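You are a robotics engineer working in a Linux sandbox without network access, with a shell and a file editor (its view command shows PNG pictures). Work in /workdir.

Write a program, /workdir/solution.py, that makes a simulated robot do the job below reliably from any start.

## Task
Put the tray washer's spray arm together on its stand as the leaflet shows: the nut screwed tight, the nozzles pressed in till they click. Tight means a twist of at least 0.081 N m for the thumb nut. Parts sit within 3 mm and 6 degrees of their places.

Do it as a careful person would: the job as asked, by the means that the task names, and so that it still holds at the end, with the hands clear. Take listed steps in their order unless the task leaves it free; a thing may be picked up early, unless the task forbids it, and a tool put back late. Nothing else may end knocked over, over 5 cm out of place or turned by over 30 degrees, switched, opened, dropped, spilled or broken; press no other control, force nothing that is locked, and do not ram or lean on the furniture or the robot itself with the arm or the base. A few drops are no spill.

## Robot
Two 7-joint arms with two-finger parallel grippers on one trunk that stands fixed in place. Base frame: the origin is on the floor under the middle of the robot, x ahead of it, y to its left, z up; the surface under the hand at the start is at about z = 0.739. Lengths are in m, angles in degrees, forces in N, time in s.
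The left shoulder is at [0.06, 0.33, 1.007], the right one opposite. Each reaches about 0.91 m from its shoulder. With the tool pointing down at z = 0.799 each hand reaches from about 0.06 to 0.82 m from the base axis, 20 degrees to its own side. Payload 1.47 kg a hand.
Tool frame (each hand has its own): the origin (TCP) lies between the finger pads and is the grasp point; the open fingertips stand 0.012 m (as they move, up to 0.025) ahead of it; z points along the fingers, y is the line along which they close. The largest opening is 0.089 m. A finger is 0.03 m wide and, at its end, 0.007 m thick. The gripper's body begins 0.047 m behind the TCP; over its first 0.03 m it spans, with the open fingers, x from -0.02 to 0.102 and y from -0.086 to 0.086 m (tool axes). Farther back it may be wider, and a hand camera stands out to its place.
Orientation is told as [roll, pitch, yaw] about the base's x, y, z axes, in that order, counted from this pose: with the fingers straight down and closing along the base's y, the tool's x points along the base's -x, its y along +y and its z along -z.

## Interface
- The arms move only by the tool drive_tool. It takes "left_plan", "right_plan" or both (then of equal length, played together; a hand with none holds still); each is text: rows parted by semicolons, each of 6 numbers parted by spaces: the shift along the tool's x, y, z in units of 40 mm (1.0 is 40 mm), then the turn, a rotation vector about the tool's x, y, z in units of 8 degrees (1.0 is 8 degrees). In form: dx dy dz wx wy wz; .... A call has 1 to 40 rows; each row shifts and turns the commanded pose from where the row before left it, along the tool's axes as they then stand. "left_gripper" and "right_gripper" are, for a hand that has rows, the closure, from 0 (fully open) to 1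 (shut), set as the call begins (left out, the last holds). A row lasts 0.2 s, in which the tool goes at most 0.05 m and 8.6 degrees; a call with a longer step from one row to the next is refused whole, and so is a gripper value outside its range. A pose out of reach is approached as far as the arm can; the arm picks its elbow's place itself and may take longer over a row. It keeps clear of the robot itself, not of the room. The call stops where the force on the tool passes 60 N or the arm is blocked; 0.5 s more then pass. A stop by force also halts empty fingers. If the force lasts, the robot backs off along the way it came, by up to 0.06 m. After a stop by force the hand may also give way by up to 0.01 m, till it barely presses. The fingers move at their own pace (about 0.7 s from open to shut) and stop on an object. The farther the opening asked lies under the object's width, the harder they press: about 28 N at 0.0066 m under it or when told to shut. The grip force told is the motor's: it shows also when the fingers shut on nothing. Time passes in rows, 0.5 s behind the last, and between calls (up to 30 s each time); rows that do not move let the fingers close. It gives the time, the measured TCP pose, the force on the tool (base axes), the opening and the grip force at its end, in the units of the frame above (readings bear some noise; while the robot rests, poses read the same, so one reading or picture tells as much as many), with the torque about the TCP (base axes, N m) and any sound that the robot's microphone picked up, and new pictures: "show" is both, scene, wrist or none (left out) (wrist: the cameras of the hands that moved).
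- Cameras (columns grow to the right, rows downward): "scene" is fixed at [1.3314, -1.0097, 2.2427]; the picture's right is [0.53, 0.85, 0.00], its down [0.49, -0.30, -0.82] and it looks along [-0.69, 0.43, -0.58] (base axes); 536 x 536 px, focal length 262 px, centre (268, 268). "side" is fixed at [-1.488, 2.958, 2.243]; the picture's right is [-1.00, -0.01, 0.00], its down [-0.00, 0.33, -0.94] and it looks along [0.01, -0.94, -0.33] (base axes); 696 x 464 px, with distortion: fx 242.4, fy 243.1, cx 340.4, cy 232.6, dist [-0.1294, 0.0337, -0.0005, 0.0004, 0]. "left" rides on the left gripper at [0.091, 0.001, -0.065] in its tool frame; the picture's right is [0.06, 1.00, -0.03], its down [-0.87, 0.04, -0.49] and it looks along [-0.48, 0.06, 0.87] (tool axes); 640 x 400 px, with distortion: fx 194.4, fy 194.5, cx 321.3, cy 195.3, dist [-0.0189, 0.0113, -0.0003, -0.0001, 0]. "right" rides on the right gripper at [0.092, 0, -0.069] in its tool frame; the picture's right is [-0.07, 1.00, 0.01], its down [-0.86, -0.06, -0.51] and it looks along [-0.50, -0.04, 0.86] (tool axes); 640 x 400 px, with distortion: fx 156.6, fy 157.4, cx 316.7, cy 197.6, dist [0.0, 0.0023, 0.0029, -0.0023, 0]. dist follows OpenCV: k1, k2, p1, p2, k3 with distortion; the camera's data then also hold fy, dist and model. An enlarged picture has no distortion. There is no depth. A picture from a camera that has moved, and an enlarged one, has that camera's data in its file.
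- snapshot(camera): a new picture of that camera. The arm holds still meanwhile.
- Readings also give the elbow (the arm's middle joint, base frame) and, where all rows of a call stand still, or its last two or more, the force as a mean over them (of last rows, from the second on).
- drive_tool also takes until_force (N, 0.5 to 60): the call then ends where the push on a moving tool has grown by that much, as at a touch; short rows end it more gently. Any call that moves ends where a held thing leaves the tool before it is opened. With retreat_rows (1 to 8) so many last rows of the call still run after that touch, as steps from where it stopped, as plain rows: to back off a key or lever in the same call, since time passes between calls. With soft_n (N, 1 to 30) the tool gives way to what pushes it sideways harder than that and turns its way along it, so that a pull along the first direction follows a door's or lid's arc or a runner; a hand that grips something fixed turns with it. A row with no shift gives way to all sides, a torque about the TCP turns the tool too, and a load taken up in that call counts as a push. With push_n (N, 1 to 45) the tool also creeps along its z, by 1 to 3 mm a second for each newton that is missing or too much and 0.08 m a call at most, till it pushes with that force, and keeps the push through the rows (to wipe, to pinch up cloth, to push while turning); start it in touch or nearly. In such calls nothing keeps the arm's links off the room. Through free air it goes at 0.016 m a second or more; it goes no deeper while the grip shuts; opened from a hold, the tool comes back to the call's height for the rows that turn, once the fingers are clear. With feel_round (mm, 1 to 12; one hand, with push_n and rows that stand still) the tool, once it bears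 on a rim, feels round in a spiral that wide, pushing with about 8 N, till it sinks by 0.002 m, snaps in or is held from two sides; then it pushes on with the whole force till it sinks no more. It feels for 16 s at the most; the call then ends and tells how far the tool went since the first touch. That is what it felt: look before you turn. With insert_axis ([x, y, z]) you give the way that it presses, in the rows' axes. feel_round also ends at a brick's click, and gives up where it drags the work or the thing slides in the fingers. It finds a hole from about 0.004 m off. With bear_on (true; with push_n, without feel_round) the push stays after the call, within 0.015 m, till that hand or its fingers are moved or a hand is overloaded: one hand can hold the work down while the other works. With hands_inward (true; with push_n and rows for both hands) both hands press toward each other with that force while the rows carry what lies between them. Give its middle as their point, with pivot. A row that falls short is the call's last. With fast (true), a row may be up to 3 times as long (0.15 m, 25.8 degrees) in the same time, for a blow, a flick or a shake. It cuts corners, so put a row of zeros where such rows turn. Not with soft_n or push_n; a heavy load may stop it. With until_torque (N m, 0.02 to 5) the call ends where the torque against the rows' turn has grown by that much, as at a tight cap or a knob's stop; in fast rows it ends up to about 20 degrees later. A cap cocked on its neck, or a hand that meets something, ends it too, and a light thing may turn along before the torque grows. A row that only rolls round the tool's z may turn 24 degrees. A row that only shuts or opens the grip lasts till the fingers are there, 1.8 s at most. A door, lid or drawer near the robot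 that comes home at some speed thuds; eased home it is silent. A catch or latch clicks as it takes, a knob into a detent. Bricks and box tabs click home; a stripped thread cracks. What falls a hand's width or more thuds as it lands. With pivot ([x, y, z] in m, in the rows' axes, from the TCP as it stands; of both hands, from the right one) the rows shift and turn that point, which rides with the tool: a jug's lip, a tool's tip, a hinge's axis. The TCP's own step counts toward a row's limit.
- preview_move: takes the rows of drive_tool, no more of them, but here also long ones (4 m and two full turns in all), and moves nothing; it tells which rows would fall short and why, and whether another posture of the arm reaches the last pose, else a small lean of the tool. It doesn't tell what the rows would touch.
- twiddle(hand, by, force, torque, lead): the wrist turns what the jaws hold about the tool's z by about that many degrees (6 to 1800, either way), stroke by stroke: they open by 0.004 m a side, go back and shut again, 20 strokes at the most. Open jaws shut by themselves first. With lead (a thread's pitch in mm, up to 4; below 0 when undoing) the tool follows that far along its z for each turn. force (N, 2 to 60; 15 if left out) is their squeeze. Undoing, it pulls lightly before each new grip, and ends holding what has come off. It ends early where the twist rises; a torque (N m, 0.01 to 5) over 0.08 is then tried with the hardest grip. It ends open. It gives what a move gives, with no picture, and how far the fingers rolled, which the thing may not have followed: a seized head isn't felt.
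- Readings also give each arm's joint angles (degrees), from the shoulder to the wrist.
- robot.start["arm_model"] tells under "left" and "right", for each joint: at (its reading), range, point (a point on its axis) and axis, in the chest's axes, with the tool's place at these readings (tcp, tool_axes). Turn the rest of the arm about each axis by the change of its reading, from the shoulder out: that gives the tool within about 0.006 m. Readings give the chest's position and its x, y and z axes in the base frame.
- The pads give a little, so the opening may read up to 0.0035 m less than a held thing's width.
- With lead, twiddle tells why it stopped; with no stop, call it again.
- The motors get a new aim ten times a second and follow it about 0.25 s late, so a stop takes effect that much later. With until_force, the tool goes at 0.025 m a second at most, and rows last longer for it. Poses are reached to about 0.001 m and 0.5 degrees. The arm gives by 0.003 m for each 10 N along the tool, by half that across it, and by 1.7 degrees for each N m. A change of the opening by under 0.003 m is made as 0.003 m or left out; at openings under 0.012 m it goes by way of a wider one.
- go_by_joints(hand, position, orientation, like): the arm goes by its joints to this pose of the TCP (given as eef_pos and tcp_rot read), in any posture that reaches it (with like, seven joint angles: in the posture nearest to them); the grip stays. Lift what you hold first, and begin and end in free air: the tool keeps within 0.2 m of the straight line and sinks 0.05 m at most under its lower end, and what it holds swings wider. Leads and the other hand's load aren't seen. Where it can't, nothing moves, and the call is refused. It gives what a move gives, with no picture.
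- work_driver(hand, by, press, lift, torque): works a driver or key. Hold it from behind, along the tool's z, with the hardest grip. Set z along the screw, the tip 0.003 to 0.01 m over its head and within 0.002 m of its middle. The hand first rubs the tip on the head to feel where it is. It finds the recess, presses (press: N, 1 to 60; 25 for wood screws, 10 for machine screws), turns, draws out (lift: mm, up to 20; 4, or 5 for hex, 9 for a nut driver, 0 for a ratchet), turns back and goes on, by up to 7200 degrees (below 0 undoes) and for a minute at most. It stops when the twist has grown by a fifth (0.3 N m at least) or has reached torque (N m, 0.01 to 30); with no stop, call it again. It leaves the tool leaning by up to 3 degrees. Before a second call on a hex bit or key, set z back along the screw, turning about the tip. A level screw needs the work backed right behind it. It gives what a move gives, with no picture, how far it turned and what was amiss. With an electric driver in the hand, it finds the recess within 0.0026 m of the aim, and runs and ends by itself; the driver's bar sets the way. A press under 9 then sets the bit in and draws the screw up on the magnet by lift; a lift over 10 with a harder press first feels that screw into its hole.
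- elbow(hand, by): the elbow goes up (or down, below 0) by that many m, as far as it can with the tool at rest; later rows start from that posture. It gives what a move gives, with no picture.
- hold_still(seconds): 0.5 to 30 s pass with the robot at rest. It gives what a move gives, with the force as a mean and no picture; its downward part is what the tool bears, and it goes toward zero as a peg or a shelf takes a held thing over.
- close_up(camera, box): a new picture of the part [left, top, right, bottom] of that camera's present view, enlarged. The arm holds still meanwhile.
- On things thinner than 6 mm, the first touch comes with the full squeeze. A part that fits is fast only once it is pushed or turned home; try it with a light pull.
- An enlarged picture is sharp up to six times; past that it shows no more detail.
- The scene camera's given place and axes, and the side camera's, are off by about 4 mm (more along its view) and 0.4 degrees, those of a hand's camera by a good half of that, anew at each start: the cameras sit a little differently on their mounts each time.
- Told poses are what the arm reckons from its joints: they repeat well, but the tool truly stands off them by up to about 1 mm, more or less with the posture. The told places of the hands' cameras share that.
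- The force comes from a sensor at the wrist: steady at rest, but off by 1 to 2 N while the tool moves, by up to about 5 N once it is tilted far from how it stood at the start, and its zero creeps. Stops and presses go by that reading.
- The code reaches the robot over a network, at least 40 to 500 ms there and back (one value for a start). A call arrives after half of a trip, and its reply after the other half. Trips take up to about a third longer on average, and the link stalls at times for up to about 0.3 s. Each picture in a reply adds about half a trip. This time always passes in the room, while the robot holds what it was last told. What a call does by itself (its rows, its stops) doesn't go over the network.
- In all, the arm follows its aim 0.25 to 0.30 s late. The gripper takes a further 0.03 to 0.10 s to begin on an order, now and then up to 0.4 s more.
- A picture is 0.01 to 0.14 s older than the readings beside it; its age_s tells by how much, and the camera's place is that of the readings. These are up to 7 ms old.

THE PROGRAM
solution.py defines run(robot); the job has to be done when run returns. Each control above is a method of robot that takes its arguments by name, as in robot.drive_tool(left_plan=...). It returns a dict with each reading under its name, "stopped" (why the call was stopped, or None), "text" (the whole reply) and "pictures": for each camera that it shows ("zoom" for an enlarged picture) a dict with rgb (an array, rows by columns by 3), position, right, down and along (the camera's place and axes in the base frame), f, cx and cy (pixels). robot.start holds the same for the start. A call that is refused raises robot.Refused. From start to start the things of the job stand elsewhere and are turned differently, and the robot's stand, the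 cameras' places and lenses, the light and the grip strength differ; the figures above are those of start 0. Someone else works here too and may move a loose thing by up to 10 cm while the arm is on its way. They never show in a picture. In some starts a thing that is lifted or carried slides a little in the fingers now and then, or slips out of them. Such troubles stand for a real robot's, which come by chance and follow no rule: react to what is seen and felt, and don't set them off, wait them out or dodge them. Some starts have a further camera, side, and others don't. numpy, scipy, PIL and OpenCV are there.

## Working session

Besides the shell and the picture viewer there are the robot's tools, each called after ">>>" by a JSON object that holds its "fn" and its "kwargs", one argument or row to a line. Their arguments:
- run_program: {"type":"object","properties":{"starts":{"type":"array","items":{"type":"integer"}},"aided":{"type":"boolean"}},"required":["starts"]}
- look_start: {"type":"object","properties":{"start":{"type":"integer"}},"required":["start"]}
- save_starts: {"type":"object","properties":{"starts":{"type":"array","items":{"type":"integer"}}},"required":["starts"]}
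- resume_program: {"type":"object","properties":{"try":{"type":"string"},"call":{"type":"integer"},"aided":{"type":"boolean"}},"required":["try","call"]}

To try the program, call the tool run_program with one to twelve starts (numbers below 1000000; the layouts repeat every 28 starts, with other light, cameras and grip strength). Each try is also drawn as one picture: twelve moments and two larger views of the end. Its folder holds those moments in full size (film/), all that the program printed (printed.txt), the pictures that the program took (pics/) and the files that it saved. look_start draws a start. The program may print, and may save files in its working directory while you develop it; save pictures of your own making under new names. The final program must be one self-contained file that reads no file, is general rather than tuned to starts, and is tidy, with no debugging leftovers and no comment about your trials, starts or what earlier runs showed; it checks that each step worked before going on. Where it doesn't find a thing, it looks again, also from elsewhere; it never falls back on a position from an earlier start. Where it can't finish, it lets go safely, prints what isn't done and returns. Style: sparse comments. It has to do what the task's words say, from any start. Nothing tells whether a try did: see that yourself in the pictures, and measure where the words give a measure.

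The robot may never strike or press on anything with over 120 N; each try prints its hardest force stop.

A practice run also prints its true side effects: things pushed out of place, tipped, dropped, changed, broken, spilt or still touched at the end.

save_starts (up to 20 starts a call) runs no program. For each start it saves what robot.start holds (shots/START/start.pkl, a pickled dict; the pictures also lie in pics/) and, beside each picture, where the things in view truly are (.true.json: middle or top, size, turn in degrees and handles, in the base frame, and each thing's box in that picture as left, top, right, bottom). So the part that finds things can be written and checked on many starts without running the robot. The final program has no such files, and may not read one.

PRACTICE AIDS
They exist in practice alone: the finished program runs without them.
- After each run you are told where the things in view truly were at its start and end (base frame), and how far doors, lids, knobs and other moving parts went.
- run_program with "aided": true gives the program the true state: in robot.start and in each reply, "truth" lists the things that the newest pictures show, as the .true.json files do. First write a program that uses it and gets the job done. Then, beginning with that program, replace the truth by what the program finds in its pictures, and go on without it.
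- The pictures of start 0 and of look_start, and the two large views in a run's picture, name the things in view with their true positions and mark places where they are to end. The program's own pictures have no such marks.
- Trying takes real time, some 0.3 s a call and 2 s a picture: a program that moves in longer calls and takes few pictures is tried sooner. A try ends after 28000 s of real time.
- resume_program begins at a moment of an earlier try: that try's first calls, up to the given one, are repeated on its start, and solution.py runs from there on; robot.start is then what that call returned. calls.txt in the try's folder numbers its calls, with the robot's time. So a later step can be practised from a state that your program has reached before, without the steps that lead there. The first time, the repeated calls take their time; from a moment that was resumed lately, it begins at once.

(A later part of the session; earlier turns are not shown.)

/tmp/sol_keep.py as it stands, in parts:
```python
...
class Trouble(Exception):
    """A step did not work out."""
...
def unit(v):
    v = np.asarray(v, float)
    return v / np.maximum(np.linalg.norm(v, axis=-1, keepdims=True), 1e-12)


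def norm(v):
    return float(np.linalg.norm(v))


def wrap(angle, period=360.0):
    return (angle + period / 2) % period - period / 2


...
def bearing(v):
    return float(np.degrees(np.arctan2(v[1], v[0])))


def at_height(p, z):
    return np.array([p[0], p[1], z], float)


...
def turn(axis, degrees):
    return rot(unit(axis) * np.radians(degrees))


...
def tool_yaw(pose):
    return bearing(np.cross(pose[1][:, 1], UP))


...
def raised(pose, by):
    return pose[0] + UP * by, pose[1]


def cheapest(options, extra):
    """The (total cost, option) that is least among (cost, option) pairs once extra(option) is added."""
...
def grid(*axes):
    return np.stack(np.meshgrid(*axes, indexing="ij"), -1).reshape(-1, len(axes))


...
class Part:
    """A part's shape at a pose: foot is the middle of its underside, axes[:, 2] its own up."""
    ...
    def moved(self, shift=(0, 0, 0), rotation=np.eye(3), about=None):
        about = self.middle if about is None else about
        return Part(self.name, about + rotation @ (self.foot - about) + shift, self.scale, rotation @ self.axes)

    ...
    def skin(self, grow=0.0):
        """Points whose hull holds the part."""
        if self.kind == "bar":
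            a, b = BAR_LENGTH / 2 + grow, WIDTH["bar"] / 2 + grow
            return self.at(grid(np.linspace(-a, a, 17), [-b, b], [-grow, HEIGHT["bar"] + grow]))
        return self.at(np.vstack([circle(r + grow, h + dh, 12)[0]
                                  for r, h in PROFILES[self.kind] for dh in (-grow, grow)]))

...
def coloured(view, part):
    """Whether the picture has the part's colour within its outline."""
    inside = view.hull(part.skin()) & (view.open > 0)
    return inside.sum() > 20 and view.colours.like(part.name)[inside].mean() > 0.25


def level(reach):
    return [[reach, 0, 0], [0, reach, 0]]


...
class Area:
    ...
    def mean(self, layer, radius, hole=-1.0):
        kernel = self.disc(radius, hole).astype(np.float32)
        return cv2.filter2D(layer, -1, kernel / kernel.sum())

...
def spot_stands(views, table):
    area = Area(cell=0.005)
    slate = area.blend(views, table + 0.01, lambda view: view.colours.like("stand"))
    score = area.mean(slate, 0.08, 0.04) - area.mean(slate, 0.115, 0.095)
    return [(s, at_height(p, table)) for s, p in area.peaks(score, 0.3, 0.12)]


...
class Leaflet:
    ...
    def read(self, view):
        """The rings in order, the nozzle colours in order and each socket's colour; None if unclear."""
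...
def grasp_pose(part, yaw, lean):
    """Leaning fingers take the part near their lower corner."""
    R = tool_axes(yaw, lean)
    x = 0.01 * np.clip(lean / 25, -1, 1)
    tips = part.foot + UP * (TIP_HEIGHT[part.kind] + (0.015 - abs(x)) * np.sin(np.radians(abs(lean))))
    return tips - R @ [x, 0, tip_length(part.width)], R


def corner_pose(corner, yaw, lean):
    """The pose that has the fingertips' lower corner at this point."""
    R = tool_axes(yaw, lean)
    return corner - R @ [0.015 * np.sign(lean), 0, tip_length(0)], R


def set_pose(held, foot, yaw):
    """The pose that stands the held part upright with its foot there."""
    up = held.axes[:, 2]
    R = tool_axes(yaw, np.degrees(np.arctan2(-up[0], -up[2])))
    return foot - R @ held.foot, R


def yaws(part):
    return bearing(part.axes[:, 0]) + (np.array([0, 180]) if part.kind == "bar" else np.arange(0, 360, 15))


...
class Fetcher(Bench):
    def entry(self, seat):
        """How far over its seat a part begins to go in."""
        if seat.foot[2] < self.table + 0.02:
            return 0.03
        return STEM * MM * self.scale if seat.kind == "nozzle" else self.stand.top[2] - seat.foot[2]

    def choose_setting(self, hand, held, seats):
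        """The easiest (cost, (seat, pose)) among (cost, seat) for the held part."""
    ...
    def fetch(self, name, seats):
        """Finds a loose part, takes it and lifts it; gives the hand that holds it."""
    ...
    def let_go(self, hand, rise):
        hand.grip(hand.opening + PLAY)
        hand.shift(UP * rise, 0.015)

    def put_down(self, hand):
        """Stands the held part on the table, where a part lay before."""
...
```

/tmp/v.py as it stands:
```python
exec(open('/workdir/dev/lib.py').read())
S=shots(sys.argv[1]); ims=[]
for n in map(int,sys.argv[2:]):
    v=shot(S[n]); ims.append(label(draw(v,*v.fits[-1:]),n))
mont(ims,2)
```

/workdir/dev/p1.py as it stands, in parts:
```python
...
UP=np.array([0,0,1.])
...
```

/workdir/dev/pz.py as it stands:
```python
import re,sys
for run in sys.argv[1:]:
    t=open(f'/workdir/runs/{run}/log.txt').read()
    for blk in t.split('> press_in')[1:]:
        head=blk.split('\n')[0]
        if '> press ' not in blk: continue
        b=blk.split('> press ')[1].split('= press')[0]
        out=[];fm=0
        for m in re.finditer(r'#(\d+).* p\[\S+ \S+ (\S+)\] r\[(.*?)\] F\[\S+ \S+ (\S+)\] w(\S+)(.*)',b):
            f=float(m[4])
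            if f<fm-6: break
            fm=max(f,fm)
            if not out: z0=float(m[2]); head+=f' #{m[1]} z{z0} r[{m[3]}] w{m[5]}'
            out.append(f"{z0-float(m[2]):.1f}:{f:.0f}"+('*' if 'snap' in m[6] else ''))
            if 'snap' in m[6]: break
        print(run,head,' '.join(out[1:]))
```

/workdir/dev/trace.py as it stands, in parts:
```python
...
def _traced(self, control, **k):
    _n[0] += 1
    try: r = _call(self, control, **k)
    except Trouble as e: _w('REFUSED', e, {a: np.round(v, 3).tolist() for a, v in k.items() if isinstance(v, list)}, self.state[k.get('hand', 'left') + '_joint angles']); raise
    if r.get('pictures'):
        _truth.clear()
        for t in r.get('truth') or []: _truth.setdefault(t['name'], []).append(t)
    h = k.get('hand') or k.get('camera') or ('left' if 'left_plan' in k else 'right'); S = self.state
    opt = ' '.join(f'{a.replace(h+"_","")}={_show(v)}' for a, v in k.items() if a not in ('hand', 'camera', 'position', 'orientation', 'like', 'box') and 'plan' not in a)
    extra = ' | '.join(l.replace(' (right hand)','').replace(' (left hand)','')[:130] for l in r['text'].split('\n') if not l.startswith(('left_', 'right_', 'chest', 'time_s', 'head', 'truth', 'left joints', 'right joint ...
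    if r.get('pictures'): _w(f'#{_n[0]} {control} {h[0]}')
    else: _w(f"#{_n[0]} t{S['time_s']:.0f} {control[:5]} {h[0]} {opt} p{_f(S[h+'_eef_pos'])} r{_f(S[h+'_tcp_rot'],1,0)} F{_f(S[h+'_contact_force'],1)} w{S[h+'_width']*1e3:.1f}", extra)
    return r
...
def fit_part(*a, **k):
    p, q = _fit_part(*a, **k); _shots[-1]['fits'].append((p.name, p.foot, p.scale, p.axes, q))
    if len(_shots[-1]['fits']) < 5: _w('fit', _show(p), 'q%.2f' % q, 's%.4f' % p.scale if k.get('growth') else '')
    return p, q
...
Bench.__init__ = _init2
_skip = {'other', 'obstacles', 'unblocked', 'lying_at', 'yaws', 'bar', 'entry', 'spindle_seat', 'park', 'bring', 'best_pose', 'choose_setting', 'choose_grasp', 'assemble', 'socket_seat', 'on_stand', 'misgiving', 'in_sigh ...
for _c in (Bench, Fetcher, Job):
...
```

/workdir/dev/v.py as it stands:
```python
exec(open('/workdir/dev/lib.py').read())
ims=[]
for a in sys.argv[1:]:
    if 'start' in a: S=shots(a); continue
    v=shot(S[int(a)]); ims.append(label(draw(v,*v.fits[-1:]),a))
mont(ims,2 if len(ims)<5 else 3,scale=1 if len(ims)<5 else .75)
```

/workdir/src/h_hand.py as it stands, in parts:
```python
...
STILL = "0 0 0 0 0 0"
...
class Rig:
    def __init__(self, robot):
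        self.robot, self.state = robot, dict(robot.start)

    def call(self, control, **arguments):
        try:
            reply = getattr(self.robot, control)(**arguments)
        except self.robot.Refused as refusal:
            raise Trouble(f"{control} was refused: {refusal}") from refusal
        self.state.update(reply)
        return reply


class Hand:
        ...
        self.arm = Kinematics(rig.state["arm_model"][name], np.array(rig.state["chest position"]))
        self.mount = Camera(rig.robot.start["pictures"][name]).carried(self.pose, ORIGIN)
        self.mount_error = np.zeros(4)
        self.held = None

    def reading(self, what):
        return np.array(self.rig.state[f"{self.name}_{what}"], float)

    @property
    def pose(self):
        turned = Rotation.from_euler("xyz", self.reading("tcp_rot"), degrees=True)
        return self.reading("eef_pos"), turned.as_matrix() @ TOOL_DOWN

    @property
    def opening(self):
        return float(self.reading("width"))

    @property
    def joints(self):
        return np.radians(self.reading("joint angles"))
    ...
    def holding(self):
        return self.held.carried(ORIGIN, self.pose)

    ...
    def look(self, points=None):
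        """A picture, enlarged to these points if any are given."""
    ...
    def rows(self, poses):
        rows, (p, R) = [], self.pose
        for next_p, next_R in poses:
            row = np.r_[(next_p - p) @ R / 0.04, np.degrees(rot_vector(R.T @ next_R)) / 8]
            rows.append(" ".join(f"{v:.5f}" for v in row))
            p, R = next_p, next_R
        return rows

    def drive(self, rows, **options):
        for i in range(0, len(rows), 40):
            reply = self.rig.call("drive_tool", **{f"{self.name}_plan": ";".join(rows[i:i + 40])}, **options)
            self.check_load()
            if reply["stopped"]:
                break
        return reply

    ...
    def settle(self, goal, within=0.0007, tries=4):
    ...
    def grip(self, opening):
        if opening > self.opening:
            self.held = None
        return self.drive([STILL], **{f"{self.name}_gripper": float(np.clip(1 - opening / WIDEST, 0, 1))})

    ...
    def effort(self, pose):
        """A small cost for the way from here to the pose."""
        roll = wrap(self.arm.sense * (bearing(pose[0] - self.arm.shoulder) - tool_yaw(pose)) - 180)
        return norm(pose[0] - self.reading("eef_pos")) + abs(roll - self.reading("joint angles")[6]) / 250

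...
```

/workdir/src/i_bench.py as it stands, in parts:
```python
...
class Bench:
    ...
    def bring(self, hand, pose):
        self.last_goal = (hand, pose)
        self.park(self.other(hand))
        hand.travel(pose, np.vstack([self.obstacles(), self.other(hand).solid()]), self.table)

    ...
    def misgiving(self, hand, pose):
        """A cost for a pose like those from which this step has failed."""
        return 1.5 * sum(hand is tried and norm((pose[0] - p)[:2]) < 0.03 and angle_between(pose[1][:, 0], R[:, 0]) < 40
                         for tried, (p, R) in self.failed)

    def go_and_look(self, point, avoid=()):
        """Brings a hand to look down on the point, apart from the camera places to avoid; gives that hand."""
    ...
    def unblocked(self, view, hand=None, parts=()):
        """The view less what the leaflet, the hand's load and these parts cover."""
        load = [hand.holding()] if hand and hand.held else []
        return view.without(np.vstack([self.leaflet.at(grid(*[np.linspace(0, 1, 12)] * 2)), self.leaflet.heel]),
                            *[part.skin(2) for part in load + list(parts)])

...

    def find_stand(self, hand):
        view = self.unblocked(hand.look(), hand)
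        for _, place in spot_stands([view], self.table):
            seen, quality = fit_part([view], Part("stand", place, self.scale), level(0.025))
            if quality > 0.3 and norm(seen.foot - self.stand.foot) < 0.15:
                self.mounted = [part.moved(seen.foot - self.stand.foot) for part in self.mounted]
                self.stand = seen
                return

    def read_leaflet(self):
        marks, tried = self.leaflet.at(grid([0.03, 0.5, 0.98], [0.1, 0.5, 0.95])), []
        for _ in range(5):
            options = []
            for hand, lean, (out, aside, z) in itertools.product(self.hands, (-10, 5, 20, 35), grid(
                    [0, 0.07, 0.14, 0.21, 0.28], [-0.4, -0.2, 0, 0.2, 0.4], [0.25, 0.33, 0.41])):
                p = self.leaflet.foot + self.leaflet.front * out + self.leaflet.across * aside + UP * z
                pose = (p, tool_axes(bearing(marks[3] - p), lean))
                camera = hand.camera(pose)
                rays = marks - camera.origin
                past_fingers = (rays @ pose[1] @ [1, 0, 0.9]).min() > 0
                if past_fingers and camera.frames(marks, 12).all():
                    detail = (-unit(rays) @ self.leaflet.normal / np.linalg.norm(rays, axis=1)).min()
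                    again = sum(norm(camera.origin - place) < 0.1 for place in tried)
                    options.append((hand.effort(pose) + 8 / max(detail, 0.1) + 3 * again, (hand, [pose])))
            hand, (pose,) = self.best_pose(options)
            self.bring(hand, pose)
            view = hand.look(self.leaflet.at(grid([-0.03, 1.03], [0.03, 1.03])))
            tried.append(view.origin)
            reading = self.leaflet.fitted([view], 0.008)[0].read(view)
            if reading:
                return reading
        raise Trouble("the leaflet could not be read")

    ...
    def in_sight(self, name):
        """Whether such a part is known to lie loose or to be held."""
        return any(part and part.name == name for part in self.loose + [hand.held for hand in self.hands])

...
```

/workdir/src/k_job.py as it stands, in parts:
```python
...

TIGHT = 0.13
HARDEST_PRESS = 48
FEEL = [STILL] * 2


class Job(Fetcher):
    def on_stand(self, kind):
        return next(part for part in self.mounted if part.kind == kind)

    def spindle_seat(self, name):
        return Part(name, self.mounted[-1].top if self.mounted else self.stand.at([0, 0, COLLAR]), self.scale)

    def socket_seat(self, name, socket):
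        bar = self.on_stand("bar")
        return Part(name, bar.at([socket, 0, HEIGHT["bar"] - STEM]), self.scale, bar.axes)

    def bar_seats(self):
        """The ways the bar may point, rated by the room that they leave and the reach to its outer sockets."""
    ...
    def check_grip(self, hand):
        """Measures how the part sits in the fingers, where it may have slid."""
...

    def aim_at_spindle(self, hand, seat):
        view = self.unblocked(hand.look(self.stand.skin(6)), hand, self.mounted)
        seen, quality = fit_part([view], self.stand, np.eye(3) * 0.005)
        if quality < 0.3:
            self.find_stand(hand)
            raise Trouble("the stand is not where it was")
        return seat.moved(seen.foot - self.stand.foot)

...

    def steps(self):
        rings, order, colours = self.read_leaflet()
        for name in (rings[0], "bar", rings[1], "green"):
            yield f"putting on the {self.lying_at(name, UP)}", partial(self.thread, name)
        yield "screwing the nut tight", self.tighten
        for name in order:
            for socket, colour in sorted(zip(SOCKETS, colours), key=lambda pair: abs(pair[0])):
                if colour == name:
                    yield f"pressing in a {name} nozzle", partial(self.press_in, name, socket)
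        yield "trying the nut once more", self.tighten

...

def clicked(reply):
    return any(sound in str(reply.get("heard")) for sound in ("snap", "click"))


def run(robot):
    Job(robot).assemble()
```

```bash
cd /workdir && python3 - <<'E'
p='src/i_bench.py'; s=open(p).read()
a=s.index('    def find_stand(self'); b=s.index('    def read_leaflet(self')
s=s[:a]+'''    def note_stand(self, place, turned=0.0):
        """Notes that the stand has slid to this place and that what it carries has turned."""
        shift = at_height(place - self.stand.foot, 0)
        self.mounted = [part.moved(shift, turn(UP, turned), self.stand.foot) for part in self.mounted]
        self.stand = self.stand.moved(shift)

    def sight_stand(self, hand):
        """Measures the stand's place anew; gives how much higher than noted this hand's camera shows it."""
        view = self.unblocked(hand.look(self.stand.skin(6)), hand, self.mounted)
        rough, _ = fit_part([view], self.stand, level(0.016))
        seen, quality = max((fit_part([view], guess, np.eye(3) * 0.004) for guess in (self.stand, rough)),
                            key=lambda found: found[1])
        if quality > 0.36:
            self.note_stand(seen.foot)
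            return seen.foot[2] - self.stand.foot[2]
        view = self.unblocked(hand.look(), hand)
        for _, place in spot_stands([view], self.table):
            seen, quality = fit_part([view], Part("stand", place, self.scale), level(0.025))
            if quality > 0.3 and norm(seen.foot - self.stand.foot) < 0.15:
                self.note_stand(seen.foot)
                break
        raise Trouble("the stand is not where it was")

'''+s[b:]
open(p,'w').write(s)

p='src/h_hand.py'; s=open(p).read()
s=s.replace('''        self.robot, self.state = robot, dict(robot.start)
''','''        self.robot, self.state = robot, dict(robot.start)
        self.clicks = 0
''').replace('''        self.state.update(reply)
        return reply
''','''        self.state.update(reply)
        self.clicks += any(sound in str(reply.get("heard")) for sound in ("snap", "click"))
        return reply
''').replace('''    @property
    def downward(self):
        return (-self.pose[1][2]).tolist()
''','''    def twist(self, point):
        """The torque on the tool about the upright line through this point."""
        return float((self.reading("ft_torque") + np.cross(self.pose[0] - point, self.force))[2])
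''')
open(p,'w').write(s)

p='src/k_job.py'; s=open(p).read()
a=s.index('    def aim_at_spindle(self'); b=s.index('    def steps(self)')
s=s[:a]+'''    def centred(self, part):
        return part.moved(at_height(self.stand.foot - part.foot, 0))

    def aim_at_spindle(self, hand, seat):
        rise = self.sight_stand(hand)
        return self.centred(seat).moved(UP * rise)

    def aim_at_socket(self, hand, seat):
        bar = self.on_stand("bar")
        along = (seat.foot - bar.foot) @ bar.axes
        view = self.unblocked(hand.look(seat.at(grid([-62, 62], [-30, 30], [STEM]))), hand, self.mounted[2:])
        turned, _ = fit_part([view], bar, level(0.004), [UP * 0.15])
        seen, quality = fit_part([view], turned, np.eye(3) * 0.003, [UP * 0.015, turned.axes[:, 1] * 0.03],
                                 about=seat.middle)
        if quality < 0.3:
            raise Trouble("the bar is not seen on its stand")
        self.note_bar(turned)
        return Part(seat.name, seen.foot + seen.axes @ along, self.scale, turned.axes)

    def note_bar(self, bar):
        self.note_stand(bar.foot, bearing(bar.axes[:, 0] @ self.on_stand("bar").axes))

    def sight_bar(self, hand, bar):
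        """The bar on the spindle, however it has turned; None if it is not seen there."""
        view = self.unblocked(hand.look(bar.skin(30)), hand, self.mounted[2:])
        best = (None, 0.36)
        for yaw in sorted(range(-80, 91, 10), key=abs):
            if best[1] < 0.5:
                best = max(best, fit_part([view], bar.moved(rotation=turn(UP, yaw)), np.eye(3) * 0.003, [UP * 0.1]),
                           key=lambda found: found[1])
        return best[0]

    def find_bar(self, hand=None):
        """Measures how the bar stands, from where this hand is or else from over the stand; gives the hand."""
        seen = hand and self.sight_bar(hand, self.on_stand("bar"))
        if not seen:
            hand = self.go_and_look(self.stand.top)
            seen = self.sight_bar(hand, self.aim_at_spindle(hand, self.on_stand("bar")))
        if not seen:
            raise Trouble("the bar is not seen on its stand")
        self.note_bar(seen)
        return hand

    def rise_over(self, hand, seat):
        """How far over this seat a picture shows its part; infinite if it is not there."""
        if seat.kind == "bar":
            seen = self.sight_bar(hand, seat)
            return seen.foot[2] - seat.foot[2] if seen else np.inf
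        view = hand.look(seat.skin(18))
        seen, quality = fit_part([view], seat.moved(UP * 0.004), [UP * 0.008, view.pose[1][:, 1] * 0.002],
                                 above=STEM - 0.1 if seat.kind == "nozzle" else -1)
        return seen.foot[2] - seat.foot[2] if quality > 0.25 and coloured(view, seen) else np.inf

    # ---- stacking on the spindle

    def present(self, hand, seats, aim):
        """Brings the held part just over one of its seats; gives that seat and the pose at which it would be home."""
        self.check_grip(hand)
        _, choice = self.choose_setting(hand, hand.held, seats)
        if choice is None:
            self.put_down(hand)
            raise Trouble(f"the {seats[0][1]} has to be gripped anew")
        seat, pose = choice
        self.bring(hand, raised(pose, self.entry(seat) + 0.02))
        seen = aim(hand, seat)
        self.check_grip(hand)
        home = set_pose(hand.held, seen.foot, tool_yaw(pose))
        hand.settle(raised(home, self.entry(seat) + 0.004))
        return seat, home

    def lower(self, hand, height):
        """Lowers the held part till it rests, giving way sideways; gives whether the TCP got down to this height."""
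        rest = hand.force
        for attempt in range(8):
            hand.shift(UP * min(height - 0.007 - hand.pose[0][2], -0.001), 0.003, until_force=6)
            if hand.pose[0][2] <= height - 0.001 * (attempt == 0):
                return True
            if attempt in (3, 6):
                hand.drive([STILL] * 2, feel_round=4, push_n=9, insert_axis=(-hand.pose[1][2]).tolist())
                hand.shift(UP * 0.003)
            else:
                hand.shift(at_height(np.clip(0.5 * (hand.force - rest), -1.5, 1.5), 0.5) * MM)
        return False

    def thread(self, name, again):
        seats = self.bar_seats() if name == "bar" else [(0, self.spindle_seat(name))]
        seat = seats[0][1]
        slack = self.entry(seat) - 0.0035 if seat.kind == "nut" else 0.0035

        def in_place(hand):
            return self.rise_over(hand, self.aim_at_spindle(hand, seat)) < slack + 0.004

        if not again or self.in_sight(name) or not in_place(self.go_and_look(self.stand.top)):
            hand = self.fetch(name, seats)
            seat, home = self.present(hand, seats, self.aim_at_spindle)
            if not self.lower(hand, home[0][2] + slack):
                raise Trouble(f"the {seat} does not go down the spindle")
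            self.let_go(hand, self.entry(seat) + 0.035)
            if not in_place(hand):
                raise Trouble(f"the {seat} is not seen in its place")
        self.mounted.append(self.centred(seat))
        if again and name == "bar":
            self.find_bar(self.last_goal[0])

    # ---- the nut

    def plan_strokes(self, nut):
        """The hand, lean and yaws of the longest easy clockwise stroke."""
        def strain(option):
            hand, lean, turns = option
            poses = [grasp_pose(nut, yaw, lean) for yaw in np.linspace(turns[0], turns[-1], 7)]
            return hand.strain(poses[::6] + poses + [raised(poses[3], HOVER)], obstacles, self.table, nut.width + PLAY)

        obstacles, options = self.obstacles(self.stand, *self.mounted), []
        for hand, lean, half, aside in itertools.product(self.hands, range(0, -41, -8), (112, 88, 64, 48, 32, 24),
                                                         (0, -30, 30)):
            yaw = bearing(nut.foot - hand.arm.shoulder) + 180 + aside
            middle = grasp_pose(nut, yaw, lean)
            options.append((200 / half - lean / 10 + hand.effort(middle) / 2 + self.misgiving(hand, middle),
                            (hand, lean, yaw + np.arange(half, -half - 1, -8))))
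        _, choice = cheapest(options, strain)
        if choice is None:
            raise Trouble("no hand can turn the nut")
        return choice

    def tighten(self, again):
        def turn_to(yaw, step, **options):
            now = middle + wrap(tool_yaw(hand.pose) - middle)
            way = np.linspace(now, yaw, 2 + int(abs(yaw - now) / step))[1:]
            return hand.drive(hand.rows([grasp_pose(nut, angle, lean) for angle in way]), **options)

        def pull_tight():
            twists = [hand.twist(nut.foot) - idle]
            while len(twists) < 5 and max(twists) < TIGHT:
                turn_to(middle + wrap(tool_yaw(hand.pose) - middle) - 2, 8)
                twists.append(hand.twist(nut.foot) - idle)
            return max(twists) > TIGHT_ENOUGH

        if again:
            self.find_bar()
        nut = self.on_stand("nut")
        hand, lean, turns = self.plan_strokes(nut)
        middle = turns.mean()
        hand.grip(nut.width + 0.01)
        self.bring(hand, raised(grasp_pose(nut, middle, lean), HOVER))
        nut = self.aim_at_spindle(hand, nut)
        rise = self.rise_over(hand, nut)
        if rise == np.inf:
            raise Trouble("the nut is not seen on the spindle")
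        for height in (0.03, 0):
            hand.settle(raised(grasp_pose(nut, middle, lean), height), 0.001)
        for stroke in range(int(3600 / np.ptp(turns))):
            idle = hand.twist(nut.foot)
            hand.grip(0)
            gripped = abs(hand.opening - nut.width) < 0.005
            tight = gripped and (stroke == 0 and rise < 0.0025 and pull_tight()
                                 or turn_to(turns[-1], 7.5, until_torque=0.08)["stopped"] and pull_tight())
            hand.grip(nut.width + 0.01)
            turn_to(middle if tight or not gripped else turns[0], 18, fast=True)
            if tight or not gripped:
                break
        hand.shift(UP * HOVER)
        if not tight or self.rise_over(hand, self.aim_at_spindle(hand, self.on_stand("nut"))) > 0.003:
            raise Trouble("the nut is not screwed home")
        self.find_bar(hand)

    # ---- the nozzles

    def press(self, hand, point, limit):
        """Presses down on this point of the bar till it clicks, then eases off; gives how far the tool sank.

        The arm bends under load and the bar spins freely, so each short step steers the tool back.
        Beyond the stand's foot the push also leans toward the spindle, which keeps the stand from tipping.
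        """
        def step(down):
            p, force = hand.pose[0], hand.force - rest
            sideways = force @ outward - brace * max(0.0, force[2] - 16)
            goal = p - UP * down + across * ((start - p) @ across) + outward * np.clip(0.25 * sideways, -1.5, 1.5) * MM
            hand.drive(hand.rows([(goal, R)]))

        (start, R), rest, clicks = hand.pose, hand.force, self.rig.clicks
        lever = at_height(point - self.stand.foot, 0)
        outward, across = unit(lever), np.cross(UP, unit(lever))
        brace = max(0.0, norm(lever) - self.stand.width / 2) / 0.15
        hand.shift(-UP * 0.024, 0.003, until_force=5)
        for _ in range(30):
            if self.rig.clicks == clicks and (hand.force - rest)[2] < limit and hand.pose[0][2] > start[2] - 0.03:
                step(0.002)
        sunk = start[2] - hand.pose[0][2] - BAR_SAG * norm(lever)
        for _ in range(25):
            if (hand.force - rest)[2] > 3:
                step(-0.003)
        hand.shift(UP * (0.001 + 0.4 * BAR_SAG * norm(lever)))
        return sunk

    def insert(self, name, socket):
        hand = self.fetch(name, [(0, self.socket_seat(name, socket))])
        self.present(hand, [(0, self.socket_seat(name, socket))], self.aim_at_socket)
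        clicks = self.rig.clicks
        sunk = self.press(hand, hand.holding().foot, GRIPPED_PRESS)
        if self.rig.clicks == clicks and sunk < 0.0065:
            raise Trouble(f"the {hand.held} missed its socket")
        self.let_go(hand, 0.05)
        return hand

    def push_home(self, name, socket):
        """Presses a nozzle that stands in its socket with the shut fingertips."""
        seat = self.socket_seat(name, socket)
        obstacles, options = self.obstacles(self.stand, *self.mounted), []
        for hand, yaw, lean in itertools.product(self.hands, yaws(seat), (0, -10, -20, -30, -40)):
            pose = corner_pose(seat.top, yaw, lean)
            options.append((hand.effort(pose) - lean / 7 + self.misgiving(hand, pose), (hand, pose)))
        _, choice = cheapest(options, lambda o: o[0].strain([o[1], raised(o[1], 0.04)], obstacles, self.table, 0.03))
        if choice is None:
            raise Trouble(f"no hand can press the {seat}")
        hand, (p, R) = choice
        hand.grip(0.03)
        self.bring(hand, raised((p, R), 0.04))
        seen = self.aim_at_socket(hand, seat)
        if self.rise_over(hand, seen) > 0.009:
            raise Trouble(f"the {seat} does not stand in its socket")
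        hand.grip(0)
        hand.settle((p + seen.foot - seat.foot + UP * 0.01, R), 0.001)
        self.press(hand, seen.top, HARDEST_PRESS)
        hand.shift(UP * 0.04)
        hand.grip(0.03)
        return hand

    def press_in(self, name, socket, again):
        clicks = self.rig.clicks
        hand = again and self.find_bar()
        if not hand or hand.held or self.rise_over(hand, self.socket_seat(name, socket)) > 0.009:
            hand = self.insert(name, socket)
        if self.rig.clicks == clicks:
            hand = self.push_home(name, socket)
        if self.rig.clicks == clicks:
            raise Trouble(f"a {name} nozzle did not click")
        self.mounted.append(self.socket_seat(name, socket))
        self.find_bar(hand)

'''+s[b:]
s=s.replace('''TIGHT = 0.13
HARDEST_PRESS = 48
FEEL = [STILL] * 2
''','''TIGHT, TIGHT_ENOUGH = 0.14, 0.105
GRIPPED_PRESS, HARDEST_PRESS = 22, 52
BAR_SAG = 0.08
''')
a=s.index('def clicked('); b=s.index('def run(')
s=s[:a]+s[b:]
open(p,'w').write(s)
p='dev/trace.py'; s=open(p).read()
s=s.replace("'note_turn',","'note_stand', 'note_bar', 'centred', 'sight_stand',").replace(''' w{S[h+'_width']*1e3:.1f}"''',''' w{S[h+'_width']*1e3:.1f} T{S[h+'_ft_torque'][2]}"''')
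open(p,'w').write(s)
E
./build.sh dev/trace.py
```

```text
1836 solution.py
```

>>> {"fn": "run_program", "kwargs": {
  "starts": [44,34],
  "aided": true
}}

```text
start 44: the program ran to its end; ended at 620 s after 545 calls; force stops 0; side effects: none; picture: runs/026_start44/film.png
truly, at the start (base frame, m): spindle stand middle [0.739, 0.03, 0.786], turned -93.0 degrees; yellow bearing ring middle [0.753, 0.309, 0.742], turned -105.0 degrees; black bearing ring middle [0.699, -0.26, 0.742], turned -118.0 degrees; spray arm middle [0.537, 0.162, 0.746], turned -111.0 degrees; red nozzle middle [0.597, -0.266, 0.757], turned -162.0 degrees; blue nozzle middle [0.598, -0.152, 0.757], turned 179.0 degrees; blue nozzle middle [0.621, -0.222, 0.757], turned -14.0 degrees; blue nozzle middle [0.645, -0.178, 0.757], turned 152.0 degrees; blue nozzle middle [0.55, -0.24, 0.757], turned 115.0 degrees; red nozzle middle [0.574, -0.196, 0.757], turned -78.0 degrees; thumb nut middle [0.77, 0.238, 0.744], turned -89.0 degrees; nozzle holder middle [0.597, -0.209, 0.745], turned -119.0 degrees
truly, at the end (base frame, m): spindle stand middle [0.739, 0.03, 0.786], turned -93.0 degrees; yellow bearing ring middle [0.739, 0.031, 0.785], turned -40.0 degrees; black bearing ring middle [0.739, 0.031, 0.815], turned -59.0 degrees; spray arm middle [0.739, 0.031, 0.8], turned 120.0 degrees; red nozzle middle [0.597, -0.266, 0.757], turned -162.0 degrees; blue nozzle middle [0.762, -0.01, 0.818], turned -116.0 degrees; blue nozzle middle [0.534, 0.119, 0.75], turned -18.0 degrees; blue nozzle middle [0.791, -0.092, 0.746], turned 147.0 degrees; blue nozzle middle [0.55, -0.24, 0.757], turned 115.0 degrees; red nozzle middle [0.574, -0.196, 0.757], turned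 -78.0 degrees; thumb nut middle [0.739, 0.03, 0.829], turned -126.0 degrees
#276 the blue nozzle does not stand in its socket
#331 a blue nozzle did not click
#386 the blue nozzle missed its socket
#436 the blue nozzle does not stand in its socket
#489 the blue nozzle missed its socket
#537 the blue nozzle missed its socket
Stopped: the blue nozzle missed its socket. Not done: pressing in a blue nozzle, pressing in a blue nozzle, pressing in a blue nozzle, pressing in a blue nozzle, pressing in a red nozzle, pressing in a red nozzle, trying the nut once more.

start 34: the program ran to its end; ended at 797 s after 648 calls; force stops 0; side effects: none; picture: runs/026_start34/film.png
truly, at the start (base frame, m): spindle stand middle [0.572, -0.069, 0.792], turned 88.0 degrees; yellow bearing ring middle [0.609, -0.175, 0.748], turned -24.0 degrees; black bearing ring middle [0.501, -0.302, 0.748], turned 75.0 degrees; spray arm middle [0.874, -0.127, 0.753], turned 103.0 degrees; red nozzle middle [0.609, 0.128, 0.763], turned 88.0 degrees; blue nozzle middle [0.665, 0.177, 0.763], turned 137.0 degrees; blue nozzle middle [0.662, 0.076, 0.763], turned 37.0 degrees; blue nozzle middle [0.607, 0.078, 0.763], turned 133.0 degrees; blue nozzle middle [0.663, 0.126, 0.763], turned -50.0 degrees; red nozzle middle [0.611, 0.179, 0.763], turned -137.0 degrees; thumb nut middle [0.503, 0.205, 0.75], turned 99.0 degrees; leaflet middle [0.386, -0.068, 0.872], turned 100.0 degrees; descaling basin middle [0.369, 0.421, 0.784], turned 131.0 degrees; nozzle holder middle [0.636, 0.127, 0.751], turned 88.0 degrees
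truly, at the end (base frame, m): spindle stand middle [0.57, -0.066, 0.792], turned 87.0 degrees; black bearing ring middle [0.57, -0.066, 0.822], turned 45.0 degrees; spray arm middle [0.57, -0.066, 0.807], turned 107.0 degrees; red nozzle middle [0.612, -0.205, 0.819], turned 119.0 degrees; blue nozzle middle [0.584, -0.112, 0.819], turned 154.0 degrees; blue nozzle middle [0.556, -0.019, 0.82], turned 55.0 degrees; blue nozzle middle [0.598, -0.159, 0.819], turned -179.0 degrees; blue nozzle middle [0.542, 0.027, 0.82], turned -109.0 degrees; red nozzle middle [0.61, -0.205, 0.846], turned 115.0 degrees; thumb nut middle [0.57, -0.066, 0.836], turned 122.0 degrees; descaling basin middle [0.369, 0.421, 0.784], turned 131.0 degrees; citric acid box middle [0.314, -0.521, 0.768], turned 80.0 degrees
#232 the nut is not screwed home
#528 the red nozzle does not stand in its socket
#626 no hand reaches a place to look from
#631 no hand reaches a place to look from
#635 no hand reaches a place to look from
#639 no hand reaches a place to look from
#643 no hand reaches a place to look from
#647 no hand reaches a place to look from
Stopped: no hand reaches a place to look from. Not done: pressing in a red nozzle, trying the nut once more.
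```

```bash
cd /workdir && cat > dev/lg.sh <<'E'
#!/bin/sh
# lg.sh RUN from to [width]
awk -v a=$2 -v b=$3 'match($0,/^ *#[0-9]+/){n=substr($1,2)+0} n>=a && n<=b' /workdir/runs/$1/log.txt | sed -e 's/^ *//' -e 's/ t[0-9]* drive / /' -e 's/stopped in row \([0-9]*\): \(.\{20\}\).*/stop\1 \2/' -e 's/ y0.0 t0.0//' | cut -c1-${4:-170}
E
chmod +x dev/lg.sh; dev/lg.sh 026_start34 146 160; echo ...; dev/lg.sh 026_start34 222 250; python3 dev/pz.py 026_start44 026_start34
```

```text
#146 close_up l
fit <green [499.2 203.6 804.4] y-14.7 t0.0 err[-2.8 -0.4 -1.6] tt0> q0.44 
fit <green [499.6 203.4 804.7] y-14.7 t0.7 err[-2.4 -0.6 -1.3] tt0> q0.44 
#147 t191 go_by l  p[501.4 203 877.9] r[0 0 165] F[0.4 0.2 0] w28.8 T0.0 
#148 t194 go_by l  p[575.7 -70.1 891.2] r[0 0 150] F[-0.1 -0.1 -0.5] w28.8 T0.0 
> aim_at_spindle left <green [573.2 -68.5 834.5]>
#149 close_up l
fit <stand [571 -69.2 791.5] err[-1 -1.2 -0.5] tt0> q0.56 
fit <stand [571 -69.2 791.4] err[-1 -1.2 -0.6] tt0> q0.58 
fit <stand [571 -69.2 791.4] err[-1 -1.2 -0.6] tt0> q0.58 
= aim_at_spindle <green [571 -69.2 834.4]> 
> check_grip left
#150 close_up l
fit <green [573.4 -68.5 869] y-29.7 t0.1 err[-2.6 0.5 -1] tt0> q0.44 
fit <green [573.2 -68.4 868.8] y-29.7 t1.1 err[-2.8 0.6 -1.2] tt0> q0.44 
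#151 l  p[573.3 -70 874.6] r[0 0 150] F[-0.1 -0.1 -0.6] w28.8 T-0.01 
#152 l  p[572.7 -71.7 874.3] r[-0 0 150] F[0.1 -0.1 -0.4] w28.8 T0.0 
#153 l  p[573.3 -70.2 874.1] r[0 0 150] F[0.1 -0.2 -0.4] w28.8 T0.01 
#154 l  p[573.6 -70.8 875.6] r[0 0 150] F[-0.2 -0.1 -0.5] w28.8 T0.0 
= present (<green [573.2 -68.5 834.5]>, ([573.2 -70.7 856.6] y150 l-0)) 
> lower left 0.867
#155 l until_force=6 p[574.2 -71 870.5] r[0 0 150] F[0.1 0 0.4] w28.8 T0.01 stop5 the force on the too
#156 l  p[573.4 -70.1 871.1] r[0 0 150] F[-0.3 -0.3 -0.3] w28.8 T0.01 
#157 l until_force=6 p[572.8 -70 869.1] r[0 0 150] F[-0.5 0.1 -0.1] w28.8 T0.01 stop4 the force on the too
#158 l  p[572.9 -70.1 869.3] r[0 0 150] F[0 -0.1 -0.2] w28.8 T0.01 
#159 l until_force=6 p[572.9 -70.1 869.3] r[0 0 150] F[-0.6 0.1 0.5] w28.8 T0.01 stop3 the force on the too
#160 l  p[572.9 -70.2 869.4] r[0 0 150] F[0 -0.2 -0.3] w28.8 T0.01 
...
#222 l until_torque=0.08 p[571.3 -69.6 852.3] r[0 0 156] F[-2.6 -0.1 -0.6] w28.4 T-0.05 stop14 the torque grew by t
#223 l  p[571.3 -69.6 852.3] r[0 0 155] F[1.4 -3.6 -4.8] w28.4 T0.05 
#224 l  p[570.9 -69.1 852.3] r[-0 -0 153] F[2.4 -4.2 -10.1] w28.4 T0.07 
#225 l  p[570 -67.6 852.2] r[-0 -0 151] F[1.9 -3 -12.9] w28.4 T0.06 
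#226 l  p[569.7 -66.9 852.3] r[-0 -0 149] F[-1.1 1.2 -19.5] w28.4 T0.07 
#227 l gripper=0.571 p[570.2 -67.5 853] r[-0 -0 149] F[0 0.5 -0.6] w38.4 T0.01 
#228 l fast=True p[572.5 -71 868.7] r[0 -0 -106] F[0 0.6 -0.5] w38.4 T0.01 
#229 l gripper=1 p[572.5 -70.8 868.7] r[0 -0 -106] F[-0.1 0.4 -0.7] w0.0 T0.01 
#230 l gripper=0.571 p[572.5 -70.8 868.6] r[0 -0 -106] F[-0.3 0.3 -0.7] w38.0 T0.01 
#231 l fast=True p[573 -67.4 859.3] r[-0 0 142] F[-1.2 3.6 4.6] w40.0 T0.0 
#232 l  p[571 -69.8 910.7] r[0 0 142] F[-0.1 0.4 -0.1] w38.0 T0.0 
!! tighten Trouble('the nut is not screwed home')
> back_off 
> tighten True
> find_bar 
> go_and_look [0.5711 -0.0691 0.8407]
#233 l gripper=0.494 p[571.1 -69.7 910.8] r[0 0 142] F[-0.2 0.3 -0.5] w44.8 T0.01 
#234 t386 go_by l  p[570.8 -68.7 925.8] r[-0 0 100] F[-0.2 0.3 -0.6] w44.8 T0.01 
= go_and_look left 
> aim_at_spindle left <bar [571.1 -69.1 806.2] y110.0 t0.0 err[-1.9 -0.1 -0.8] tt0>
#235 close_up l
fit <stand [569.9 -66.7 791.5] err[-1.1 -0.7 -0.5] tt0> q0.59 
fit <stand [569.9 -66.7 791.5] err[-1.1 -0.7 -0.5] tt0> q0.62 
fit <stand [569.9 -66.7 791.5] err[-1.1 -0.7 -0.5] tt0> q0.63 
= aim_at_spindle <bar [569.9 -66.7 806.3] y110.0 t0.0 err[-2.1 -0.7 -0.7] tt0> 
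> sight_bar left <bar [569.9 -66.7 806.3] y110.0 t0.0 err[-2.1 -0.7 -0.7] tt0>
#236 close_up l
fit <bar [570.5 -66.4 806.4] y107.3 t0.0 err[-1.5 -0.4 -0.6] tt0> q0.79 
= sight_bar <bar [570.5 -66.4 806.4] y107.3 t0.0 err[-1.5 -0.4 -0.6] tt0> 
= find_bar left 
> plan_strokes <green [570.5 -66.4 834.5] y-2.7 t0.0 err[-0.5 -0.4 -1.5] tt0>
= plan_strokes (right, 0, .) 
#237 r gripper=0.571 p[519.8 -550.2 1120] r[0 0 155] F[-0.1 -0.7 -0.2] w38.0 T0.0 
#238 t392 go_by l  p[521 548.7 1120.2] r[-0 -0 -155] F[-0.1 0.3 -0.6] w44.8 T0.01 
#239 t394 go_by r  p[570.4 -67.7 911.3] r[0 0 -153] F[0.2 -0.4 0.1] w38.0 T-0.01 
> aim_at_spindle right <green [570.5 -66.4 834.5] y-2.7 t0.0 err[-0.5 -0.4 -1.5] tt0>
#240 close_up r
fit <stand [572.3 -65.7 791.5] err[1.3 0.3 -0.5] tt0> q0.60 
fit <stand [572.4 -65.7 791.6] err[1.4 0.3 -0.4] tt0> q0.62 
fit <stand [572.4 -65.7 791.5] err[1.4 0.3 -0.5] tt0> q0.61 
= aim_at_spindle <green [572.4 -65.7 834.5] y-2.7 t0.0 err[1.4 0.3 -1.5] tt0> 
> rise_over right <green [572.4 -65.7 834.5] y-2.7 t0.0 err[1.4 0.3 -1.5] tt0>
#241 close_up r
fit <green [572.3 -65.6 836.1] y-2.7 t0.0 err[1.3 0.4 0.1] tt0> q0.56 
= rise_over 0.00159 
#242 r  p[572.2 -64 884.9] r[0 -0 -153] F[-0.3 -0.2 0.1] w38.0 T-0.01 
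#243 r  p[572.2 -66.5 885] r[0 -0 -153] F[-0.2 -0.5 0.3] w38.0 T0.0 
#244 r  p[572.8 -65 856] r[0 0 -152] F[-0.2 -0.3 0.3] w38.0 T0.0 
#245 r gripper=1 p[572.9 -65 856.3] r[0 0 -152] F[-0.2 -0.2 0.5] w29.2 T-0.01 
#246 r  p[572.6 -65.3 856.3] r[-0 0 -154] F[1.1 2.1 0.8] w28.8 T0.2 
#247 r gripper=0.571 p[572 -66.8 855.3] r[-0 0 -154] F[-0.3 -0.2 0] w38.0 T0.0 
#248 r fast=True p[573.1 -65.2 855.3] r[-0 -0 -153] F[-0.4 -0.6 0] w38.0 T-0.01 
#249 r  p[572.4 -65.5 910.5] r[-0 0 -153] F[-0.1 -0.4 0.2] w38.0 T0.0 
> aim_at_spindle right <green [572.4 -65.7 834.5] y-2.7 t0.0 err[1.4 0.3 -1.5] tt0>
#250 close_up r
fit <stand [572.2 -65.7 791.5] err[1.2 0.3 -0.5] tt0> q0.62 
fit <stand [572.2 -65.6 791.4] err[1.2 0.4 -0.6] tt0> q0.63 
fit <stand [572.1 -65.6 791.4] err[1.1 0.4 -0.6] tt0> q0.62 
= aim_at_spindle <green [572.2 -65.6 834.3] y-2.7 t0.0 err[1.2 0.4 -1.7] tt0> 
> rise_over right <green [572.2 -65.6 834.3] y-2.7 t0.0 err[1.2 0.4 -1.7] tt0>
026_start44  blue -47.7 False #243 z846.4 r[-0 20 135] w17.6 0.4:3 0.7:4 0.9:6 1.3:7 1.6:8 2.0:10 2.2:12 2.5:13 2.9:14 4.4:14 4.7:16 4.8:18 5.6:18 7.5:18 8.2:20 9.1:21 9.5:22 9.5:19 9.5:16
026_start44  blue -47.7 True #290 z856.5 r[0 20 150] w0.0 0.2:3 0.4:5 0.4:6 0.6:8 0.7:10 0.8:12 0.9:13 1.2:14 1.3:15 1.4:18 1.6:19 1.7:20 1.9:22 2.0:23 2.2:24 2.9:25 3.1:27 3.2:28
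026_start44  blue -47.7 True #355 z853.3 r[-0 21 132] w17.6 -0.1:4 -0.2:5 -0.3:7 -0.2:8 -0.2:10 0.2:12 0.2:14 0.1:16 0.2:17 0.4:19 0.7:20 0.7:22 0.9:23 1.2:25 1.4:27 2.2:27 7.2:25 7.5:27 8.4:27 9.1:27 9.8:29
026_start44  blue -47.7 True #398 z848.8 r[-0 22 136] w17.2 0.4:2 1.9:3 2.6:4 4.8:4 6.1:5 7.6:4 9.3:4 11.6:4 13.3:4 14.4:6 14.8:8 14.4:10 14.5:12 14.6:13 14.8:14 14.8:16 14.9:18 15.3:19 15.4:21 15.4:22 15.3:19 15.2:16
026_start44  blue -47.7 True #458 z852.2 r[-0 21 163] w17.6 0.1:4 0.2:6 0.2:7 0.3:9 0.4:11 0.4:13 0.5:15 0.5:16 0.6:18 0.7:20 0.7:21 0.8:24 0.9:24 1.0:25 2.2:27 2.7:29 3.0:30 3.5:32
026_start44  blue -47.7 True #503 z850.6 r[-0 21 -151] w17.2 0.0:4 0.2:6 0.3:8 0.3:9 0.4:10 0.6:11 0.6:13 0.7:15 0.8:17 0.8:19 0.9:20 1.1:21 2.0:23 2.5:24 3.0:25 4.0:26 4.3:28 4.7:29 5.0:31
026_start34  blue -47.7 False #269 z850.7 r[-0 -0 107] w18.0 0.2:2 0.6:4 0.9:7 1.1:8 3.6:8 3.8:10 4.1:12 4.2:13 4.5:16 4.7:18 4.9:20 5.2:20 5.4:23 5.4:18
026_start34  blue 47.7 False #346 z851.0 r[0 0 108] w18.4 0.5:2 1.4:4 1.9:6 3.4:6 3.7:8 4.0:10 4.5:12 5.0:14 5.6:16 5.8:17 7.1:17 9.2:18*
026_start34  blue -95.4 False #388 z849.1 r[0 0 -72] w18.0 0.3:3 1.3:6 1.8:8 2.3:10 2.6:11 4.4:11 4.7:14 5.1:16 5.3:18 5.8:20 6.1:21 6.3:24 6.2:20
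026_start34  blue 95.4 False #463 z846.1 r[0 -0 108] w18.4 0.5:2 1.2:4 2.0:6 2.4:8 3.0:10 3.2:12 4.0:14 4.3:16 4.9:18 5.3:20 7.4:19 8.5:20*
026_start34  red -143 False #502 z846.4 r[0 10 -72] w18.0 0.5:4 1.0:6 1.9:7 2.8:9 4.2:10 4.7:11 5.3:13 5.7:15 6.4:17 6.9:19 7.2:21 7.6:23 7.5:19
026_start34  red -143 True #553 z844.3 r[-0 10 123] w18.0 0.4:7 0.7:10 1.2:12 1.4:13 1.5:16 1.9:19 2.2:20 2.4:22 2.7:25 3.0:28 3.1:28 3.4:31 3.5:33 3.7:36 3.9:37 4.8:40 5.1:41 6.2:43 7.7:43 9.3:43 11.9:43 15.3:41 14.8:39
```

```bash
cd /workdir && dev/lg.sh 026_start44 273 288 | grep -v "fit <bar\|^[>=] sight" ; dev/lg.sh 026_start34 526 528; python3 dev/v.py 026_start44 276 026_start34 528 150 241
```

```text
#273 t369 go_by l  p[520.5 549.2 1120] r[0 0 -155] F[-0.6 0.2 0.4] w31.6 T0.0 
#274 t370 go_by r  p[768.2 -8.8 891.6] r[0 20 -150] F[-0.5 0 -0.3] w30.0 T-0.03 
> aim_at_socket right <blue [763.1 -11.1 810.2] y120.0 t0.0>
#275 close_up r
= aim_at_socket <blue [760.3 -7.2 812.3] y119.6 t0.0 err[-2.7 3.8 -5.7] tt1> 
> rise_over right <blue [760.3 -7.2 812.3] y119.6 t0.0 err[-2.7 3.8 -5.7] tt1>
#276 close_up r
fit <blue [761.2 -8.8 814.8] y119.6 t0.0 err[-1.8 2.2 -3.2] tt1> q0.18 
= rise_over inf 
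!! push_home Trouble('the blue nozzle does not stand in its socket')
> back_off 
> press_in blue -47.7 True
> find_bar 
> go_and_look [0.7359 0.0346 0.832]
#277 l gripper=0.494 p[519.6 549.6 1119.6] r[0 0 -155] F[-0.7 0.6 0.2] w44.8 T0.0 
#278 t375 go_by r  p[520.6 -549.1 1120.2] r[0 0 155] F[-0.6 0 -0.1] w30.0 T-0.02 
#279 t378 go_by l  p[736.6 36 917.1] r[0 15 160] F[-0.5 0.4 -0.1] w44.8 T0.0 
= go_and_look left 
> aim_at_spindle left <bar [735.9 34.6 797.6] y119.6 t0.0 err[-3.1 3.6 -2.4] tt0>
#280 close_up l
fit <stand [739.2 30.8 782.9] err[-0.8 0.8 -3.1] tt0> q0.65 
fit <stand [739.2 30.7 783.2] err[-0.8 0.7 -2.8] tt0> q0.69 
fit <stand [739.2 30.7 783.1] err[-0.8 0.7 -2.9] tt0> q0.69 
= aim_at_spindle <bar [739.2 30.7 797.9] y119.6 t0.0 err[0.2 -0.3 -2.1] tt0> 
#281 close_up l
= find_bar left 
> rise_over left <blue [762.1 -11.2 810.2] y119.9 t0.0 err[-0.9 -0.2 -7.8] tt1>
#282 close_up l
fit <blue [761.8 -12.1 812.4] y119.9 t0.0 err[-1.2 -1.1 -5.6] tt1> q0.47 
= rise_over 0.00221 
> push_home blue -47.7
#283 l gripper=0.663 p[736.1 34.8 917.4] r[0 15 160] F[-0.4 0.5 0] w29.6 T-0.01 
#284 t381 go_by l  p[766.7 -14.6 892.8] r[0 20 150] F[-0.5 0.5 0.1] w29.6 T0.0 
> aim_at_socket left <blue [762.1 -11.2 810.2] y119.9 t0.0 err[-0.9 -0.2 -7.8] tt1>
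#285 close_up l
= aim_at_socket <blue [762 -10.8 809.3] y119.7 t0.0 err[-1 0.2 -8.7] tt1> 
> rise_over left <blue [762 -10.8 809.3] y119.7 t0.0 err[-1 0.2 -8.7] tt1>
#286 close_up l
fit <blue [762 -10.8 814.1] y119.7 t0.0 err[-1 0.2 -3.9] tt1> q0.60 
= rise_over 0.00477 
#287 l gripper=1 p[766.6 -14.5 892.3] r[0 20 150] F[-0.7 0 -0.5] w0.0 T0.03 
#288 l  p[767.4 -12.6 861.3] r[0 20 150] F[-0.5 0.2 -0.4] w0.0 T0.01 
#526 t666 go_by r  p[616.3 -204.3 897.3] r[0 -0 -57] F[-0.2 -0.9 -0.1] w28.8 T-0.01 
> aim_at_socket right <red [616.1 -204.2 818.9] y107.7 t0.0>
#527 close_up r
fit <bar [569.9 -59.5 806.2] y107.8 t0.0 err[-2.1 5.5 -0.8] tt0> q0.48 
fit <bar [569.3 -59.7 809.7] y108.0 t1.3 err[-2.7 5.3 2.7] tt0> q0.52 
= aim_at_socket <red [614.7 -199.2 819.2] y107.8 t0.0 err[-1.3 4.8 -4.8] tt1> 
> rise_over right <red [614.7 -199.2 819.2] y107.8 t0.0 err[-1.3 4.8 -4.8] tt1>
#528 close_up r
fit <red [613.3 -200.1 829.9] y107.8 t0.0 err[-2.7 3.9 5.9] tt1> q0.37 
= rise_over 0.0108 
!! push_home Trouble('the red nozzle does not stand in its socket')
> back_off 
> press_in red -143 True
> find_bar 
> go_and_look [0.5699 -0.0595 0.8407]
```

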